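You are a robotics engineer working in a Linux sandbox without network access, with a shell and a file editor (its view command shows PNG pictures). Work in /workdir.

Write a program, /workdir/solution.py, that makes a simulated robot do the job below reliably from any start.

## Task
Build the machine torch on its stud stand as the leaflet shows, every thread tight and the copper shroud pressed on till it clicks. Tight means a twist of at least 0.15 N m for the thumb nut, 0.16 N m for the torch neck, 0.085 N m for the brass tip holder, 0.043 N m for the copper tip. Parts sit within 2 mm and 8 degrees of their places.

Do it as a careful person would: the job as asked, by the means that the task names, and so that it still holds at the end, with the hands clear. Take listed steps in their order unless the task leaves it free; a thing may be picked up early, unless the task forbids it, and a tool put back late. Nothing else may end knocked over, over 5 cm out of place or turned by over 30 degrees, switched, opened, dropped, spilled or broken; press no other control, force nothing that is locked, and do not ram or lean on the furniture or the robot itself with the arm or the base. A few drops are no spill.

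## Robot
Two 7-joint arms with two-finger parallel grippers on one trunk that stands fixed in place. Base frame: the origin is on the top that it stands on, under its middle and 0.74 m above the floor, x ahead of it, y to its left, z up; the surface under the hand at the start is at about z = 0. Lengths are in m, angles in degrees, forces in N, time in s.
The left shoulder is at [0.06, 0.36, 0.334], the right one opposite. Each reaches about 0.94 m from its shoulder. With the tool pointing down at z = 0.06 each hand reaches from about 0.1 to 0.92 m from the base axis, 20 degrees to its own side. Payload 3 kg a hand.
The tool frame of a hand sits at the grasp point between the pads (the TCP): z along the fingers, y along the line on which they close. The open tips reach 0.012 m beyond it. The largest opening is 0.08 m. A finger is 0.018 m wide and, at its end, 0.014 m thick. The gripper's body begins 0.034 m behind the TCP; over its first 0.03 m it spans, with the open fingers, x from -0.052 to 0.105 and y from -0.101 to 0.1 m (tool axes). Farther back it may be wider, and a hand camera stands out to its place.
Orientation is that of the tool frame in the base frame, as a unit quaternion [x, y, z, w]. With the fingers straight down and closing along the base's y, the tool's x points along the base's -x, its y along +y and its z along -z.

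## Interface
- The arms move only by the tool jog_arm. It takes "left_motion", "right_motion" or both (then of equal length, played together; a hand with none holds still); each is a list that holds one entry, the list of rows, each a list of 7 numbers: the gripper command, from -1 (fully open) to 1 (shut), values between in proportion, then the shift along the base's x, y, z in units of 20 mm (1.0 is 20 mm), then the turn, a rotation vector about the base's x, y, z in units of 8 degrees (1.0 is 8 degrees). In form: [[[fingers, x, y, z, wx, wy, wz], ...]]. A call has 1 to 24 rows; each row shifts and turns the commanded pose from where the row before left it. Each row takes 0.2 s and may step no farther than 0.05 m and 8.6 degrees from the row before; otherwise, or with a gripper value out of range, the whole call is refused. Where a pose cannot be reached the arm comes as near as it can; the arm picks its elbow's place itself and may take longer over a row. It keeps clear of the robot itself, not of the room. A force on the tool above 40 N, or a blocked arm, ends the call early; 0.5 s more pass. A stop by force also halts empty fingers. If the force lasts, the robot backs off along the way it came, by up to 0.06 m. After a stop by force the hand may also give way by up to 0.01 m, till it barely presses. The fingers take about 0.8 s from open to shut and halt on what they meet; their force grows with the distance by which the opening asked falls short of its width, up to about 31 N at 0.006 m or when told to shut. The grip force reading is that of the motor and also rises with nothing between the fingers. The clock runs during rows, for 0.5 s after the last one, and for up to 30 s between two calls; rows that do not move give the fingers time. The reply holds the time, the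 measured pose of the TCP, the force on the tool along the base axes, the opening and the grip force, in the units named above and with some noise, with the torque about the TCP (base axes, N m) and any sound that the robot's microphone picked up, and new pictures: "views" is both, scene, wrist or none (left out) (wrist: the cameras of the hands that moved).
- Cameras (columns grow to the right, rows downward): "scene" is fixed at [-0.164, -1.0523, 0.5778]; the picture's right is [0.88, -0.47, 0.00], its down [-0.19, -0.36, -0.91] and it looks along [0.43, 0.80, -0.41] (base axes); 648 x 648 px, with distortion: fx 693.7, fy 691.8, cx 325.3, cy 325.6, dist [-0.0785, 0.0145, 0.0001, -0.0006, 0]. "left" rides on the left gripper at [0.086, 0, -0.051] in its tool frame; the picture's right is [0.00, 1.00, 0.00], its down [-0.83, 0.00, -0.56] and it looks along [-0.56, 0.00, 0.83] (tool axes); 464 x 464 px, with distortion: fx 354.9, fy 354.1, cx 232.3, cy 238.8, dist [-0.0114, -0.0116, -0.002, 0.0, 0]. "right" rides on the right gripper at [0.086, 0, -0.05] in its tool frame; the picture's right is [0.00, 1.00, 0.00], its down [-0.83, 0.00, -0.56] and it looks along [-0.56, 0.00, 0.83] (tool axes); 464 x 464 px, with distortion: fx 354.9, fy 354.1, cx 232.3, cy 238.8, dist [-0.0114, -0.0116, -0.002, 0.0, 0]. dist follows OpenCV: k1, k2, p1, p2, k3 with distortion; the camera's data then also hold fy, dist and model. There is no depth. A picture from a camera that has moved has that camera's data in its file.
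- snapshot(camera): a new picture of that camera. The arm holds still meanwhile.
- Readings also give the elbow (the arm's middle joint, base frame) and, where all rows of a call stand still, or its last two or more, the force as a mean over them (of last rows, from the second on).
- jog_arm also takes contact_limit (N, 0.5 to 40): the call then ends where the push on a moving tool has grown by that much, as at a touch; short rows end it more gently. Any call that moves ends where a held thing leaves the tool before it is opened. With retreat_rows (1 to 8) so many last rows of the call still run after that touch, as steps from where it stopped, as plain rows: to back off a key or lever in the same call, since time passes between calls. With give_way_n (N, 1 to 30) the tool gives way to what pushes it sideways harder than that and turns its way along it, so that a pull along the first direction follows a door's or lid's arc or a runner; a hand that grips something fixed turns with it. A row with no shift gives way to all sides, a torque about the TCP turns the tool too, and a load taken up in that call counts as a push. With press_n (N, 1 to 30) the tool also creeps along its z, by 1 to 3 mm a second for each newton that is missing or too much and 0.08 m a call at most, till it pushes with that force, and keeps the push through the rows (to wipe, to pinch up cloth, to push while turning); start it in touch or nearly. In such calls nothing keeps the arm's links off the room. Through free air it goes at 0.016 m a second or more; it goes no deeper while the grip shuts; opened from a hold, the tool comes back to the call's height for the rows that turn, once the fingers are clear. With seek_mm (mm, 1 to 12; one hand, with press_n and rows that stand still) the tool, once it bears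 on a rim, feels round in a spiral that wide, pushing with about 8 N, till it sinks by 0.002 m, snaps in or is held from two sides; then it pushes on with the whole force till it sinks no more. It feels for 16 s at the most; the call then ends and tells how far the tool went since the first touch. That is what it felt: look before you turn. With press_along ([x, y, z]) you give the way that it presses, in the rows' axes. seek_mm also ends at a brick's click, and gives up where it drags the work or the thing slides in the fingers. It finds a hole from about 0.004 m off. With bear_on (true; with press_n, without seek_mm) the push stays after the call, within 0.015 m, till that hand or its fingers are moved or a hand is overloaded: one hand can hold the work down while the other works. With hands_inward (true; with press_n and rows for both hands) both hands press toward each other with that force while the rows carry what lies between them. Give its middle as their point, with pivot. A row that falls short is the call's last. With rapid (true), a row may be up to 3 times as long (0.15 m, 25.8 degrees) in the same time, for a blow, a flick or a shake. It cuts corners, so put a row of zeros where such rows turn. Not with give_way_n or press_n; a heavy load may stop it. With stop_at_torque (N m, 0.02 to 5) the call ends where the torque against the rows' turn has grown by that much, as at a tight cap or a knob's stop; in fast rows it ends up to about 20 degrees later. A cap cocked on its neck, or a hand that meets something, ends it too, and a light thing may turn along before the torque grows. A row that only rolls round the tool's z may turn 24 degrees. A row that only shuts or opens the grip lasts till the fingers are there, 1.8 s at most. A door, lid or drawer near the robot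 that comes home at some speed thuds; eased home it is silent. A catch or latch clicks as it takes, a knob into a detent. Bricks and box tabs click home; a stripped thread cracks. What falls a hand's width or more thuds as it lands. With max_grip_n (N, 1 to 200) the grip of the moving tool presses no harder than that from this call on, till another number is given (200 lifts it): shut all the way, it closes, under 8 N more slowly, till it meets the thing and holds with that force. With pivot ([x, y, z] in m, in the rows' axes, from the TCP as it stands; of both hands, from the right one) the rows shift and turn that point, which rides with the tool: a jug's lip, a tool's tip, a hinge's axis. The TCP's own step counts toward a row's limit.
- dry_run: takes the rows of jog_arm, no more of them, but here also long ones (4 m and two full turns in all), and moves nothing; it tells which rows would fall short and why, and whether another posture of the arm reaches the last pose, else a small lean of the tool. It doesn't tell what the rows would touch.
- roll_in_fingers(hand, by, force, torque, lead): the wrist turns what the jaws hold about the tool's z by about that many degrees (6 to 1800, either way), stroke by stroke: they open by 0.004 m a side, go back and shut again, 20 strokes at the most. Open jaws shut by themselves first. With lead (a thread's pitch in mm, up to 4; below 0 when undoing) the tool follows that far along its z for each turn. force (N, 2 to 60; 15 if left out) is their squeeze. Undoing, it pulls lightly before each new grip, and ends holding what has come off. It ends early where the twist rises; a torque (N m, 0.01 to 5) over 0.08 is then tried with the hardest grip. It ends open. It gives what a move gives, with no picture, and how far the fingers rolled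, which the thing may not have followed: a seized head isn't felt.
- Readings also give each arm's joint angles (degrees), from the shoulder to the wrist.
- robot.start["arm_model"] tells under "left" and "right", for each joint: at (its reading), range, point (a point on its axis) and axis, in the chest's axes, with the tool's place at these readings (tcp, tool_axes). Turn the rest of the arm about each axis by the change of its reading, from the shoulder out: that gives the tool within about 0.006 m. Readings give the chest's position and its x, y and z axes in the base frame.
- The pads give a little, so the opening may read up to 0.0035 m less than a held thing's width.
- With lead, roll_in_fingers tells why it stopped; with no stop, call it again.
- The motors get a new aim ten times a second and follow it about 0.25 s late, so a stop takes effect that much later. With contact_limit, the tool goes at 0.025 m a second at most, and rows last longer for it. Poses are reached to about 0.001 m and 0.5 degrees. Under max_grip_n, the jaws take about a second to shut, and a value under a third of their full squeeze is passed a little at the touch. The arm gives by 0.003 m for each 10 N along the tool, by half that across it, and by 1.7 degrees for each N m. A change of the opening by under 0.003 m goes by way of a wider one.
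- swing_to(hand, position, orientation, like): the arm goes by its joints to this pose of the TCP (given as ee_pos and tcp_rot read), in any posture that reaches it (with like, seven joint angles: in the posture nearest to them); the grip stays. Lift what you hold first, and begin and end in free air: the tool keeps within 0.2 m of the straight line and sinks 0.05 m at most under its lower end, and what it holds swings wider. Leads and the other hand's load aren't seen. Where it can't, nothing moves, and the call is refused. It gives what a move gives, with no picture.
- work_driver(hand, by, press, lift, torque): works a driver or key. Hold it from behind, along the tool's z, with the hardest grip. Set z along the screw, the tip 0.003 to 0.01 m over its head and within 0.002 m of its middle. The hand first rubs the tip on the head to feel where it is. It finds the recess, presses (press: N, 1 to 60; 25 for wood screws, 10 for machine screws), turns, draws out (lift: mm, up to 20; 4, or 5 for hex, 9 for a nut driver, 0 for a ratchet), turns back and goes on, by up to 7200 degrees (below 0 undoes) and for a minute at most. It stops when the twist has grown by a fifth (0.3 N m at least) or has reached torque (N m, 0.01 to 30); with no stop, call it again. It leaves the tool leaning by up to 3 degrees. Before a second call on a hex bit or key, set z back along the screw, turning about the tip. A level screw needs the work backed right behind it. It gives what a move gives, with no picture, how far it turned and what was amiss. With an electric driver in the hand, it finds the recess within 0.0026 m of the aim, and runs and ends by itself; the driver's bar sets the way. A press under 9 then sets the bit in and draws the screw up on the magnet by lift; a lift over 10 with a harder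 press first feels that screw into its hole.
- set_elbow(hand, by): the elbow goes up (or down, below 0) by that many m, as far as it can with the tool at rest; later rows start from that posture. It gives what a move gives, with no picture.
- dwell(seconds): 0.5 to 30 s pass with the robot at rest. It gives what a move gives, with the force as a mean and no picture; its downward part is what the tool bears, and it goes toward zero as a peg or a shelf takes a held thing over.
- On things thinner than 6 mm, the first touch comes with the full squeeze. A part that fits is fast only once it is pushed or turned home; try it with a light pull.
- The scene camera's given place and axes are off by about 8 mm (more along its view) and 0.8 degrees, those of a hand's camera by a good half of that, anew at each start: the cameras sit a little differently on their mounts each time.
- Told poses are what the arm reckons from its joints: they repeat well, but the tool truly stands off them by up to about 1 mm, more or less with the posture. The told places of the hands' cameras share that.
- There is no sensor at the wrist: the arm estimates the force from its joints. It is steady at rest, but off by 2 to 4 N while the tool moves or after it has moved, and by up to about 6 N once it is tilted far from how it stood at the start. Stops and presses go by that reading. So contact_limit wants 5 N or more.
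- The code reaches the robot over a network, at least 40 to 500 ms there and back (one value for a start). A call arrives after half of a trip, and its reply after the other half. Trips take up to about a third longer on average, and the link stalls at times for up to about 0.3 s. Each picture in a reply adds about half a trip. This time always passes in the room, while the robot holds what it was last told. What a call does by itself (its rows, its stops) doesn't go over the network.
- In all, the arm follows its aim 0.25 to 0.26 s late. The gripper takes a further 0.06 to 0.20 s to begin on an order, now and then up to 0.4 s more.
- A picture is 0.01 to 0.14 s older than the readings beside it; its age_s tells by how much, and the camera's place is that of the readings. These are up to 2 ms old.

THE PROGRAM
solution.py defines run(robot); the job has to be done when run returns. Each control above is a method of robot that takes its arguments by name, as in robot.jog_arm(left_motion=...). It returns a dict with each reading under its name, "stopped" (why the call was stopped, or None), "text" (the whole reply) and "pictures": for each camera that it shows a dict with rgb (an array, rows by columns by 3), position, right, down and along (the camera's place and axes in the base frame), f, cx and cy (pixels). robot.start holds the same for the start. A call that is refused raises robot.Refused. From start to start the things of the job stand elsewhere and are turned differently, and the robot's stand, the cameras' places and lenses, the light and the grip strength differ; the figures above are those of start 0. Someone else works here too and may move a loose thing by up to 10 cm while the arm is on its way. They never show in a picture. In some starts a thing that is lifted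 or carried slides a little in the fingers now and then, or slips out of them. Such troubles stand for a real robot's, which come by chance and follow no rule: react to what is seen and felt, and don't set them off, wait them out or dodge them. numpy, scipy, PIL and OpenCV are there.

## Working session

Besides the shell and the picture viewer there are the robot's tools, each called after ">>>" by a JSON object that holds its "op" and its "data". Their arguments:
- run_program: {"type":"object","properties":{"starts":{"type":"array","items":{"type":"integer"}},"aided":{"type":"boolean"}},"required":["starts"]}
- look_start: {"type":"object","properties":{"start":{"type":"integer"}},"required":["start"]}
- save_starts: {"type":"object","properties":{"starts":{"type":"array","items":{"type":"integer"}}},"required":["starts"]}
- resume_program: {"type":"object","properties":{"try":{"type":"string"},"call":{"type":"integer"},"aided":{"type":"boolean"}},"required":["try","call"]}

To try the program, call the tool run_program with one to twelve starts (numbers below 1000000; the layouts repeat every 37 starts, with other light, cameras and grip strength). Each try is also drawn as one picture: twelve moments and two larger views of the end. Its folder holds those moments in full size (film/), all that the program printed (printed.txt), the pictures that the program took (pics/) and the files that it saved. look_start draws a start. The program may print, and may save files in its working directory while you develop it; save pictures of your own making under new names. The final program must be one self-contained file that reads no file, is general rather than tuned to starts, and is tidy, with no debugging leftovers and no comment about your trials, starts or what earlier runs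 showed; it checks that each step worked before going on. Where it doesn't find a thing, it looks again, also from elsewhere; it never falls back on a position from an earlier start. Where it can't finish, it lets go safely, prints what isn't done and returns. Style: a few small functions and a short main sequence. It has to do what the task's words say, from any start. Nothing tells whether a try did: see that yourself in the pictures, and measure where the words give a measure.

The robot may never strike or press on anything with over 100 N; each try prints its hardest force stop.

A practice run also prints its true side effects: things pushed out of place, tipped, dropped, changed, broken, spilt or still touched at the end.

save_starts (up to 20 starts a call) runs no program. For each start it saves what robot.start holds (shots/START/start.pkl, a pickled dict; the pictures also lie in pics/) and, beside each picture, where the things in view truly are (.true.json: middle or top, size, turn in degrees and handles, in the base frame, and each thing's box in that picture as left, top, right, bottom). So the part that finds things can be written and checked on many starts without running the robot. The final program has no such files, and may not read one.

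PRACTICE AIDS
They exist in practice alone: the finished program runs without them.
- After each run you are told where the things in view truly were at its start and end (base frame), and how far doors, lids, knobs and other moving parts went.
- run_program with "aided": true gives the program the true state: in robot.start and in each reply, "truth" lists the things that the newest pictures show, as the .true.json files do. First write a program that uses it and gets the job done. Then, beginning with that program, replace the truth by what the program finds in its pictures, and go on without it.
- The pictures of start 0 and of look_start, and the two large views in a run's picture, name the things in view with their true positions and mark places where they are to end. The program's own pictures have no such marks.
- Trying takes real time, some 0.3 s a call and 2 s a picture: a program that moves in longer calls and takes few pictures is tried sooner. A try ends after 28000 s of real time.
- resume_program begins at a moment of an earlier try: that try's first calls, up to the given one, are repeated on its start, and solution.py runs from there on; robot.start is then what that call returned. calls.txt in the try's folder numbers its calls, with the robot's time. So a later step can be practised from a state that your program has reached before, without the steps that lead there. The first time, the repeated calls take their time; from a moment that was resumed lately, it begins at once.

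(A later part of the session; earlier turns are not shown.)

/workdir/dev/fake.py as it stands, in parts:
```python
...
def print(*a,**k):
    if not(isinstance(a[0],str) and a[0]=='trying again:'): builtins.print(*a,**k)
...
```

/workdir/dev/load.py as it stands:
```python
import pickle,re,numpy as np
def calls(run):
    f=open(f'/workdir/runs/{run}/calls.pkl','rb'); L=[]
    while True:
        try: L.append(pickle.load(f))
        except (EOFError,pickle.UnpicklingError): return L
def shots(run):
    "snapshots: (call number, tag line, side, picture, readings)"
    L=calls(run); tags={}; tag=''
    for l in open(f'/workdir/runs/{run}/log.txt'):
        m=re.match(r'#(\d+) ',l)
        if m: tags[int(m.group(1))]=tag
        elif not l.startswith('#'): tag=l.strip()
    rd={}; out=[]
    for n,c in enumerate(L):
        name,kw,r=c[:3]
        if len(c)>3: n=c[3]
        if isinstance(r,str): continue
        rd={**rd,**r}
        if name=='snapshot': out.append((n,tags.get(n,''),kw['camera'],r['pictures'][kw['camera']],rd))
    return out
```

```bash
cd /workdir && cat > dev/verify.py <<'E'
import sys,glob,os; sys.path.insert(0,'/workdir/dev')
from load import *
Z={'insulating plate':26,'spring housing':38,'die spring':46,'neck plate':65,'thumb nut':75,'torch neck':115,'insulator ring':145,'brass tip holder':161,'gas diffuser':159,'copper tip':181,'copper shroud':169}
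for run in sorted(glob.glob(f'/workdir/runs/{sys.argv[1]}_*')):
    run=os.path.basename(run); last={}; springs=[]
    for c in calls(run):
        tr=c[2].get('truth',[]) if isinstance(c[2],dict) else []
        for name in Z:
            own=[t for t in tr if t['name']==name]
            if name=='die spring':
                if len(own)==4 and all(abs(t['centre'][2]-0.046)<0.004 for t in own): springs=own
            elif own: last[name]=own
    c0=np.array(last['neck plate'][0]['centre'])
    s=' '.join(f"{n.split()[-1]}:{t['centre'][2]*1000-Z[n]:.0f}/{t['tilt']:.0f}" for n,ts in last.items() for t in ts if abs(t['centre'][2]*1000-Z[n])>0.5 or 1<t['tilt']%180<179)
    print(run,len(last),'springs',[(np.round((np.array(t['centre'])-c0*[1,1,0])*1000).astype(int).tolist(),round(t['tilt'])) for t in springs],s)
E
python3 dev/verify.py 033; grep -aE "^PUT|^PICK|^RAKE|MISHAP|limit at 40|   lower|   sought" runs/033_start249/log.txt | grep -a -B2 -A1 "limit at 40" | sed -E 's/rt=[0-9]+ //; s/M=\[[^]]*\]//; s/STOP.*/STOP40/' | cut -c1-190; for s in 232 222 223 245; do grep -aE "^PUT|^PICK|^RAKE|MISHAP|limit at 40" runs/033_start$s/log.txt | grep -a -B1 "limit at 40" | sed -E 's/rt=[0-9]+ //; s/M=\[[^]]*\]//; s/STOP.*/STOP40/' | cut -c1-190; done
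```

```text
033_start222 10 springs [([12, 19, 46], 0), ([-11, 19, 46], 0), ([-12, -20, 46], 0), ([11, -20, 46], 0)] 
033_start223 10 springs [([-11, -18, 46], 180), ([13, 20, 46], 0), ([13, -17, 46], 0), ([-10, 20, 46], 0)] 
033_start226 10 springs [([-11, 18, 46], 0), ([11, 18, 46], 0), ([-11, -21, 46], 0), ([12, -21, 46], 0)] 
033_start231 10 springs [([13, 19, 46], 0), ([-10, 20, 46], 0), ([-11, -18, 46], 0), ([12, -19, 46], 0)] 
033_start232 10 springs [([-11, 19, 46], 0), ([-11, -18, 46], 0), ([12, 19, 46], 0), ([12, -19, 46], 0)] 
033_start233 10 springs [([11, 18, 46], 0), ([-12, 18, 46], 0), ([10, -20, 46], 0), ([-12, -20, 46], 0)] 
033_start235 10 springs [([-12, -20, 46], 0), ([11, 19, 46], 0), ([-12, 18, 46], 0), ([12, -21, 46], 0)] 
033_start240 10 springs [([-13, -19, 46], 0), ([-12, 19, 46], 0), ([11, 19, 46], 0), ([11, -19, 46], 0)] 
033_start241 10 springs [([11, -18, 46], 180), ([-11, 20, 46], 0), ([-11, -18, 46], 0), ([12, 20, 46], 0)] 
033_start245 10 springs [([-13, -19, 46], 0), ([10, 18, 46], 0), ([-13, 19, 46], 0), ([11, -19, 46], 0)] 
033_start247 10 springs [([11, 21, 46], 180), ([-12, 21, 46], 0), ([11, -18, 46], 0), ([-13, -18, 46], 0)] 
033_start249 10 springs [([11, 20, 46], 0), ([-11, 18, 46], 0), ([12, -19, 46], 0), ([-11, -18, 46], 0)] 
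   sought 3.8 [-0.  -0.5]
   lower 3.8
#365 t=708.9 jog_arm {'right_motion': '2x[1, 0, 0, 0, 0, 0, 0]', 'press_n': 8, 'seek_mm': 3, 'press_along': [0, 0, -1]} p=[0.2404, -0.0447, 0.0345] F=[-0.2, -0.3, 0.4]  g=0.0493 30.3N STOP40
   sought 3.8 [0.6 0.2]
   lower 3.8
   lower 4.0 of 62.8 [ 0.4 -0. ]
#386 t=749.1 jog_arm {'right_motion': '2x[1, 0, 0, 0, 0, 0, 0]', 'press_n': 8, 'seek_mm': 3, 'press_along': [0, 0, -1]} p=[0.2399, -0.0446, 0.0344] F=[0.8, -0.4, -1.6]  g=0.0493 30.7N STOP40
   sought 3.7 [-0.   0.2]
--
   lower 3.5
   lower 3.7 of 62.8 [0.4 0.1]
#411 t=798.0 jog_arm {'right_motion': '2x[1, 0, 0, 0, 0, 0, 0]', 'press_n': 8, 'seek_mm': 3, 'press_along': [0, 0, -1]} p=[0.2398, -0.0447, 0.0346] F=[0.1, 0.4, 0.2]  g=0.0493 30.6N STOP40
   sought 2.3 [-0.8  0. ]
PICK copper tip right 7.2 80.0 [ 8.9  0.  18.4] 10
#1293 t=2085.2 jog_arm {'right_motion': '1x[0.528, -0.046, 0.094, -0.591, 0.0, -0.0, 0.0]', 'contact_limit': 8} p=[0.2418, -0.4372, 0.0142] F=[-0.2, 1.8, 0.0]  g=0.0182 0.2N STOP40
PUT torch neck left [ 67.  19.  -0. 119.   0.  42. -38.]
#1059 t=1804.7 jog_arm {'left_motion': '10x[1.0, 0.0, 0.0, -0.007, 0.0, 0.0, -3.0]'} p=[0.2853, -0.1776, 0.1402] F=[-0.1, 0.5, -0.2]  g=0.0264 14.5N STOP40
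PUT thumb nut left [  -9.  -23.   62.  171.   46.   28. -141.]
#643 t=1119.3 jog_arm {'left_motion': '2x[1, 0, 0, 0, 0, 0, 0]', 'press_n': 8, 'seek_mm': 3, 'press_along': [0, 0, -1]} p=[0.2908, 0.1683, 0.0836] F=[-1.3, -0.7, 1.8]  g=0.0209 21.8N STOP40
PUT torch neck right [ 67.  23.  -1. 111.  14.  46. -94.]
#892 t=1497.0 jog_arm {'right_motion': '10x[1.0, 0.0, -0.0, -0.007, 0.0, -0.0, -3.0]'} p=[0.2912, 0.2199, 0.1403] F=[1.5, -1.0, -0.9]  g=0.0264 12.8N STOP40
```

```bash
cd /workdir; wc -l src/*.py; cat mk.sh; cat dev/ed.py; cat src/a_geom.py src/b_shapes.py
```

```text
    94 src/a_geom.py
   254 src/b_shapes.py
   441 src/c_vision.py
   441 src/d_arm.py
   240 src/e_eyes.py
   349 src/f_plan.py
   359 src/g_work.py
   278 src/h_build.py
  2456 total
#!/bin/bash
# no argument: /tmp/sol.py for offline use; with dev/main.py: solution.py for tries
cd /workdir; cat src/*.py dev/harness.py > /tmp/sol.py; python3 -m py_compile /tmp/sol.py
[ -n "$1" ] && cat /tmp/sol.py "$@" > solution.py; true
def sub(f,a,b):
    f='/workdir/src/'+[x for x in __import__('os').listdir('/workdir/src') if x.startswith(f)][0] if len(f)==1 else f
    s=open(f).read(); assert s.count(a)==1,(f,a,s.count(a)); open(f,'w').write(s.replace(a,b))
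def put(f,start,end,new):
    "replaces from start up to (not including) end"
    f='/workdir/src/'+[x for x in __import__('os').listdir('/workdir/src') if x.startswith(f)][0]
    s=open(f).read(); assert s.count(start)==1,(f,start,s.count(start)); i=s.index(start); j=s.index(end,i+1) if end else len(s); open(f,'w').write(s[:i]+new+s[j:])
"""Builds the machine torch on its stud stand, by the leaflet's twelve steps."""
import math
from dataclasses import dataclass, replace
from functools import cached_property, lru_cache
from itertools import islice

import cv2
import numpy as np
from scipy.optimize import least_squares
from scipy.spatial.transform import Rotation

X, Y, UP = np.eye(3)
MM = 0.001


class Failed(Exception):
    """The job cannot go on."""


class Mishap(Exception):
    """Something went wrong that another try may put right."""


# ------------------------------------------------------------------ geometry

def unit(v):
    v = np.asarray(v, float)
    return v / np.maximum(np.linalg.norm(v, axis=-1, keepdims=True), 1e-12)


def turn(axis, degrees):
    """Rotation matrices, for one angle or many."""
    return Rotation.from_rotvec(unit(axis) * np.asarray(degrees, float)[..., None], degrees=True).as_matrix()


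def turn_of(R):
    """The rotation vector of R, in degrees."""
    return Rotation.from_matrix(R).as_rotvec(degrees=True)


def angle(a, b):
    return math.degrees(math.acos(np.clip(unit(a) @ unit(b), -1, 1)))


def shortest_turn(a, b):
    axis = np.cross(a, b)
    if np.linalg.norm(axis) < 1e-9:
        axis = np.cross(a, [0.3, 0.5, 0.8])
    return turn(axis, angle(a, b))


def heading(degrees):
    return np.array([math.cos(math.radians(degrees)), math.sin(math.radians(degrees)), 0.0])


def pose(p=(0, 0, 0), R=np.eye(3)):
    """Poses as 4 by 4 matrices, one or many."""
    T = np.zeros(np.broadcast_shapes(np.shape(p)[:-1], np.shape(R)[:-2]) + (4, 4))
    T[..., :3, :3], T[..., :3, 3], T[..., 3, 3] = R, p, 1
    return T


def frame(p, z, x):
    """The pose at p with the given z axis and its x axis as near to x as can be."""
    z = unit(z)
    y = unit(np.cross(z, x))
    return pose(p, np.column_stack([np.cross(y, z), y, z]))


def inv(T):
    return np.linalg.inv(T)


def apply(T, points):
    return np.asarray(points) @ np.swapaxes(T[..., :3, :3], -1, -2) + (T[:3, 3] if T.ndim == 2 else T[:, None, :3, 3])


def shifted(T, by):
    return pose(T[..., :3, 3] + by, T[..., :3, :3])


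def nudged(T, step):
    """T shifted by step[:3] and turned about its own origin by step[3:] (radians)."""
    return pose(T[:3, 3] + step[:3], cv2.Rodrigues(np.asarray(step[3:], float))[0] @ T[:3, :3])


def apart(A, B):
    """Distance and angle between two poses."""
    return np.linalg.norm(A[:3, 3] - B[:3, 3]), np.linalg.norm(turn_of(A[:3, :3] @ B[:3, :3].T))


def grid(*axes):
    """All combinations of the values, one to a row."""
    return np.stack(np.meshgrid(*axes, indexing="ij"), -1).reshape(-1, len(axes))

# ------------------------------------------------------------------ shapes

COLOURS = {   # least and greatest hue (degrees), saturation and lightness, with the table top as white
    "blue": ((-135, 0.15, 0.4), (-105, 9, 9)), "red": ((10, 0.28, 0.4), (38, 9, 9)),
    "copper": ((36, 0.12, 0.4), (60, 0.6, 9)), "brass": ((62, 0.1, 0.4), (92, 0.48, 9)),
    "yellow": ((62, 0.3, 0.4), (88, 9, 9)), "steel": ((-140, 0.017, 0.62), (-80, 0.2, 9)),
    "white": ((-180, 0, 0.72), (180, 0.12, 9)), "black": ((-180, 0, 0), (180, 0.13, 0.68))}
BIT = {colour: 1 << i for i, colour in enumerate(COLOURS)}
GREYS = BIT["steel"] | BIT["white"] | BIT["black"]
KIN = {"blue": BIT["blue"], "red": BIT["red"] | BIT["copper"] | GREYS, "copper": BIT["copper"] | BIT["red"] | GREYS,
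       "brass": BIT["brass"] | BIT["yellow"] | GREYS, "yellow": BIT["brass"] | BIT["yellow"] | GREYS}
OUTLOOKS = np.array([[math.cos(2.39996 * i) * math.sqrt(1 - z * z), math.sin(2.39996 * i) * math.sqrt(1 - z * z), z]
                     for i, z in enumerate(np.linspace(-1, 1, 150))])   # directions spread over the sphere


@dataclass(frozen=True)
class Solid:
    """A prism or cone along z. Its outline is a rounded rectangle (a circle where a = b = 0) or a hexagon."""
    colour: str
    z0: float
    z1: float
    r0: float
    r1: float
    a: float = 0.0
    b: float = 0.0
    x: float = 0.0
    y: float = 0.0
    hexagon: bool = False

    def distance(self, P):
        u, v = np.abs(P[..., 0] - self.x), np.abs(P[..., 1] - self.y)
        if self.hexagon:
            across = np.maximum(v, 0.5 * v + 0.866 * u)
        else:
            across = np.hypot(np.maximum(u - self.a, 0), np.maximum(v - self.b, 0))
        t = np.clip((P[..., 2] - self.z0) / (self.z1 - self.z0), 0, 1)
        side = across - self.r0 - t * (self.r1 - self.r0)
        end = np.maximum(self.z0 - P[..., 2], P[..., 2] - self.z1)
        return np.hypot(np.maximum(side, 0), np.maximum(end, 0)) + np.minimum(np.maximum(side, end), 0)

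    def outermost(self, normals, z):
        """The points of the side, at heights z, that lie farthest along the level normals."""
        r = self.r0 + (z - self.z0) / (self.z1 - self.z0) * (self.r1 - self.r0)
        if self.hexagon:
            corner = np.round(np.arctan2(normals[:, 1], normals[:, 0]) / (np.pi / 3)) * np.pi / 3
            normals = np.column_stack([np.cos(corner), np.sin(corner)]) / 0.866
        xy = normals * np.reshape(r, (-1, 1)) + np.sign(normals) * [self.a, self.b] + [self.x, self.y]
        return np.column_stack([xy, np.broadcast_to(z, len(xy))])

    def outline(self, z, step):
        """Evenly spaced points round the side at height z, and the tangents there."""
        turns = (np.arange(181) + 0.5) * np.pi / 90
        corners = self.outermost(np.column_stack([np.cos(turns), np.sin(turns)]), z)
        along = np.r_[0, np.cumsum(np.linalg.norm(np.diff(corners, axis=0), axis=1) + 1e-12)]
        count = max(10, round(along[-1] / step))
        s = (np.arange(count) + 0.5) / count * along[-1]
        here, ahead = (np.column_stack([np.interp(s + d, along, c) for c in corners.T]) for d in (0, 1e-5))
        return here, unit(ahead - here)

    @cached_property
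    def corners(self):
        return np.vstack([self.outline(z, (self.a + self.b + self.r0) / 5)[0] for z in (self.z0, self.z1)])

    def flanks(self, eye, step):
        """Points and tangents of the two lines along which the side turns away from the eye."""
        z = self.z0 + (self.z1 - self.z0) * np.linspace(0, 1, 2 * max(1, round((self.z1 - self.z0) / step)) + 1)[1::2]
        turns = (np.arange(180) + 0.5) * np.pi / 90
        normals = np.column_stack([np.cos(turns), np.sin(turns)])
        slope = (self.r0 - self.r1) / (self.z1 - self.z0)
        to_eye = eye - self.outermost(normals, self.z0)
        facing = (to_eye[:, :2] * normals).sum(1) + slope * to_eye[:, 2] > 0
        rims = normals[facing != np.roll(facing, 1)]
        ends = [self.outermost(rims, height) for height in (self.z0, self.z1)]
        return self.outermost(np.repeat(rims, len(z), 0), np.tile(z, len(rims))), np.repeat(unit(ends[1] - ends[0]), len(z), 0)


def rod(colour, z0, z1, d0, d1=None, x=0, y=0, hexagon=False):
    return Solid(colour, *(v * MM for v in (z0, z1, d0 / 2, (d1 or d0) / 2, 0, 0, x, y)), hexagon)


def slab(colour, z0, z1, length, width, r, x=0, y=0):
    return Solid(colour, *(v * MM for v in (z0, z1, r, r, length / 2 - r, width / 2 - r, x, y)))


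def hole(z, d, x=0, y=0):
    """The mouth of a hole in a level face."""
    return rod("black", z, z + 1, d, x=x, y=y)


class Shape:
    """Solids and hole mouths, with sample points on their edges and faces."""

    def __init__(self, solids, holes=()):
        self.solids, self.holes = solids, holes
        self.height = max(s.z1 for s in solids) + min(s.z0 for s in solids)
        self.radius = max(math.hypot(abs(s.x) + s.a, abs(s.y) + s.b) + max(s.r0, s.r1) for s in solids)
        self.width = 2 * max(min(s.a, s.b) + s.r0 for s in solids)
        self.round = all(s.a == s.x == s.y == 0 and not s.hexagon for s in solids)
        self.middle, self.size = self.height / 2 * UP, math.hypot(self.radius, self.height / 2)
        self.corners = np.vstack([s.corners for s in solids])
        self.step = max(2 * MM, self.radius / 20, self.height / 28)
        levels = [(s, z, r) for s in solids for z, r in ((s.z0, s.r0), (s.z1, s.r1))]
        keys = [(s.x, s.y, s.a, s.colour, z, r) for s, z, r in levels]
        lines = [s.outline(z, self.step) for (s, z, _), key in zip(levels, keys) if keys.count(key) == 1]
        lines += [h.outline(h.z0, min(self.step, 1.6 * MM)) for h in holes]
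        self.edges, self.tangents = (np.vstack(part) for part in zip(*lines))
        faces = [(self.face_points(s), s.colour) for s in solids]
        self.skin = np.vstack([points for points, _ in faces])
        self.colours = np.array([BIT[colour] for points, colour in faces for _ in points], np.uint8)
        self.normals = unit(np.column_stack([self.distance(self.skin + e) - self.distance(self.skin - e) for e in 1e-4 * np.eye(3)]))
        self.hues = int(np.bitwise_or.reduce(self.colours)) & ~GREYS

    def face_points(self, s):
        step = 1.6 * self.step
        heights = np.linspace(s.z0, s.z1, 2 * max(1, round((s.z1 - s.z0) / step)) + 1)[1::2]
        points = [s.outline(z, step)[0] for z in heights]
        for z, r in ((s.z0, s.r0), (s.z1, s.r1)):
            for inset in np.arange(1.3 * MM, min(r + s.b, r + s.a), step):
                inner = max(r - inset, 0.5 * MM)
                less = inset - (r - inner)
                points.append(replace(s, r0=inner, r1=inner, a=max(s.a - less, 0), b=max(s.b - less, 0)).outline(z, step)[0])
        points = np.vstack(points)
        covers = [other for other in self.solids if other is not s] + [replace(h, z0=h.z0 - MM) for h in self.holes]
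        return points[np.all([c.distance(points) > 0.5 * MM for c in covers] + [np.ones(len(points))], axis=0)]

    def distance(self, P):
        return np.min([s.distance(P) for s in self.solids], axis=0)

    def is_solid(self, P):
        """Which of the points lie in it, and not in line with a hole."""
        return np.all([self.distance(P) < 0] + [np.hypot(P[:, 0] - h.x, P[:, 1] - h.y) > h.r0 for h in self.holes], axis=0)

    def hides(self, points, eye):
        """Which of its own points the shape hides from the eye."""
        depths = np.array([0.8, 2, 4, 6.5, 10, 14, 19, 25, 32, 40, 52])[:, None, None] * MM
        return (self.distance(points + depths * unit(eye - points)) < -0.12 * MM).any(0)

    def seen_from(self, eye):
        """The edge points with their tangents, and the face points with their colours, that the eye sees."""
        lines = [(self.edges, self.tangents)] + [s.flanks(eye, self.step) for s in self.solids]
        edges, tangents = (np.vstack(part) for part in zip(*lines))
        facing = np.flatnonzero((unit(eye - self.skin) * self.normals).sum(1) > 0.45)
        shown = ~self.hides(np.vstack([edges, self.skin[facing]]), eye)
        a, b = shown[:len(edges)], facing[shown[len(edges):]]
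        return edges[a], tangents[a], self.skin[b], self.colours[b]

    def halo(self, eye):
        """Points just outside the outline that the eye sees."""
        outward = turn(eye - self.middle, np.arange(16) * 22.5) @ unit(np.cross(eye - self.middle, [0.3, 0.5, 0.8]))
        return self.edges[(outward @ self.edges.T).argmax(1)] + 3 * MM * outward

    @lru_cache(maxsize=None)
    def outlook(self, index):
        """A few points seen from that direction, about the middle (edges, their ends, faces, halo), and colours."""
        eye = self.middle + 0.4 * OUTLOOKS[index]
        edges, tangents, skin, colours = self.seen_from(eye)
        a, b = (np.linspace(0, len(points) - 1, count).astype(int) for points, count in ((edges, 48), (skin, 32)))
        points = np.vstack([edges[a], edges[a] + MM * tangents[a], skin[b], self.halo(eye)]) - self.middle
        return points.astype(np.float32), colours[b]


@dataclass(eq=False)
class Thing:
    kind: str
    T: np.ndarray
    score: float = 0.0

    @property
    def shape(self):
        return SHAPES[self.kind]

    @property
    def axis(self):
        return self.T[:3, 2]

    @property
    def middle(self):
        return self.at(self.shape.height / 2)

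    def at(self, z, x=0.0, y=0.0):
        return apply(self.T, [x, y, z])

    @property
    def box(self):
        """Its least and greatest x, y and z."""
        corners = apply(self.T, self.shape.corners)
        return corners.min(0), corners.max(0)

    def distance(self, P, within=0.05):
        """How far the points are from it, up to the given bound."""
        result, (low, high) = np.full(P.shape[:-1], within), self.box
        near = np.all([np.abs(P[..., i] - (low[i] + high[i]) / 2) < (high[i] - low[i]) / 2 + within for i in range(3)], axis=0)
        if near.any():
            result[near] = np.minimum(within, self.shape.distance(apply(inv(self.T), P[near])))
        return result


STUDS = (-48.15, 48.15)
POCKETS = [(x, y) for x in (-19, 19) for y in (-11.55, 11.55)]


def plate(colour, z0, z1):
    return slab(colour, z0, z1, 121.7, 50.1, 20.4)


def stud_holes(z):
    return [hole(z, 6.4, x) for x in STUDS]


def tube(colour, height, outside, bore):
    return Shape([rod(colour, 0, height, outside)], [hole(0, bore), hole(height, bore)])


def board(length, width, pegs, ribs=()):
    return Shape([slab("blue", 0, 11.8, length, width, 7)] + [rod("white", 11.8, 22, d, x=x, y=y) for x, y, d in pegs]
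                 + [slab("white", 11.8, top, 8, 41, 0.5, x, y) for x, y, top in ribs])


SHAPES = {   # lengths in mm
    "plate board": board(261, 234, [(x, y, 6) for x in (-100.7, -50.7) for y in (-42.9, 27)],
                         [(x, y, top) for x in (24, 84) for y, top in ((77.5, 25), (-2.7, 19), (-82.8, 19))]),
    "neck board": board(201, 219, [(-69, 74.5, 14), (-9, 74.5, 17), (61, 44.7, 20.5), (-69, -0.5, 7), (-9, -0.5, 7),
                                   (-69, -75.5, 5), (-9, -75.5, 5.5), (61, -55.2, 11.5)]),
    "stand": Shape([slab("blue", 0, 8, 169.2, 79.2, 9), plate("steel", 8, 21.7)]
                   + [rod("steel", 21.7, 84.7, 5.9, x=x) for x in STUDS]
                   + [rod("steel", 8, 11, 11, x=x, y=y) for x in (-74.3, 74.3) for y in (-29.2, 29.2)]),
    "insulating plate": Shape([plate("copper", 0, 7.8)], stud_holes(0) + stud_holes(7.8)),
    "neck plate": Shape([plate("black", 12, 21.6), rod("black", 21.6, 25.5, 25), rod("brass", 25.5, 37.5, 11.6)]
                        + [rod("black", 0, 12, 14, x=x) for x in STUDS], stud_holes(0) + stud_holes(21.6)),
    "spring housing": Shape([plate("steel", 0, 16)],
                            stud_holes(0) + stud_holes(16) + [hole(16, 12.6, x, y) for x, y in POCKETS]),
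    "copper shroud": Shape([rod("copper", 0, 37.9, 27.1), rod("copper", 37.9, 58.1, 27.1, 19.7)],
                           [hole(0, 23), hole(58.1, 14.9)]),
    "torch neck": Shape([rod("brass", 0, 16.5, 28.6), rod("black", 16.5, 61.4, 17.4), rod("steel", 61.4, 67.6, 27.1),
                         rod("brass", 67.6, 83.9, 7.7)], [hole(0, 12.5)]),
    "insulator ring": tube("red", 8.1, 19.7, 8.4),
    "die spring": Shape([rod("yellow", 1.5, 22.5, 11)]),   # only the wire's two ends stand out beyond this
    "copper tip": Shape([rod("copper", 0, 6.7, 5.6), rod("copper", 6.7, 22.1, 9.9), rod("copper", 22.1, 28.9, 9.9, 5.6)]),
    "brass tip holder": Shape([rod("brass", 0, 24, 12.9, hexagon=True)], [hole(0, 8.2), hole(24, 6)]),
    "thumb nut": Shape([rod("white", 0, 4.8, 13.7), rod("white", 4.8, 14.1, 21.9)], [hole(0, 6.3), hole(14.1, 6.3)]),
    "gas diffuser": tube("white", 19.5, 20.7, 15.2),
    "robot's foot": Shape([slab("white", 0, 22, 196, 196, 8, x=-56), slab("white", 0, 100, 228, 164, 70, x=-40)]),
    "leaflet": Shape([slab("white", 0, 150, 300, 428, 2)]),
    "clutter": Shape([slab("white", 0, 110, 700, 1600, 2)]),
    "leaflet's strip": Shape([slab("white", 0, 290, 300, 1200, 2)]),
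}
FIXTURES = ("stand", "neck board", "plate board")
PLATES = ("insulating plate", "neck plate", "spring housing")
LONG_PARTS = ("copper shroud", "torch neck")
SMALL_PARTS = ("insulator ring", "die spring", "copper tip", "brass tip holder", "thumb nut", "gas diffuser")
PARTS = PLATES + LONG_PARTS + SMALL_PARTS
TWO_ENDED = ("insulator ring", "die spring", "gas diffuser")   # these go in either way up
COUNTS = {"die spring": 4, "thumb nut": 2}
```

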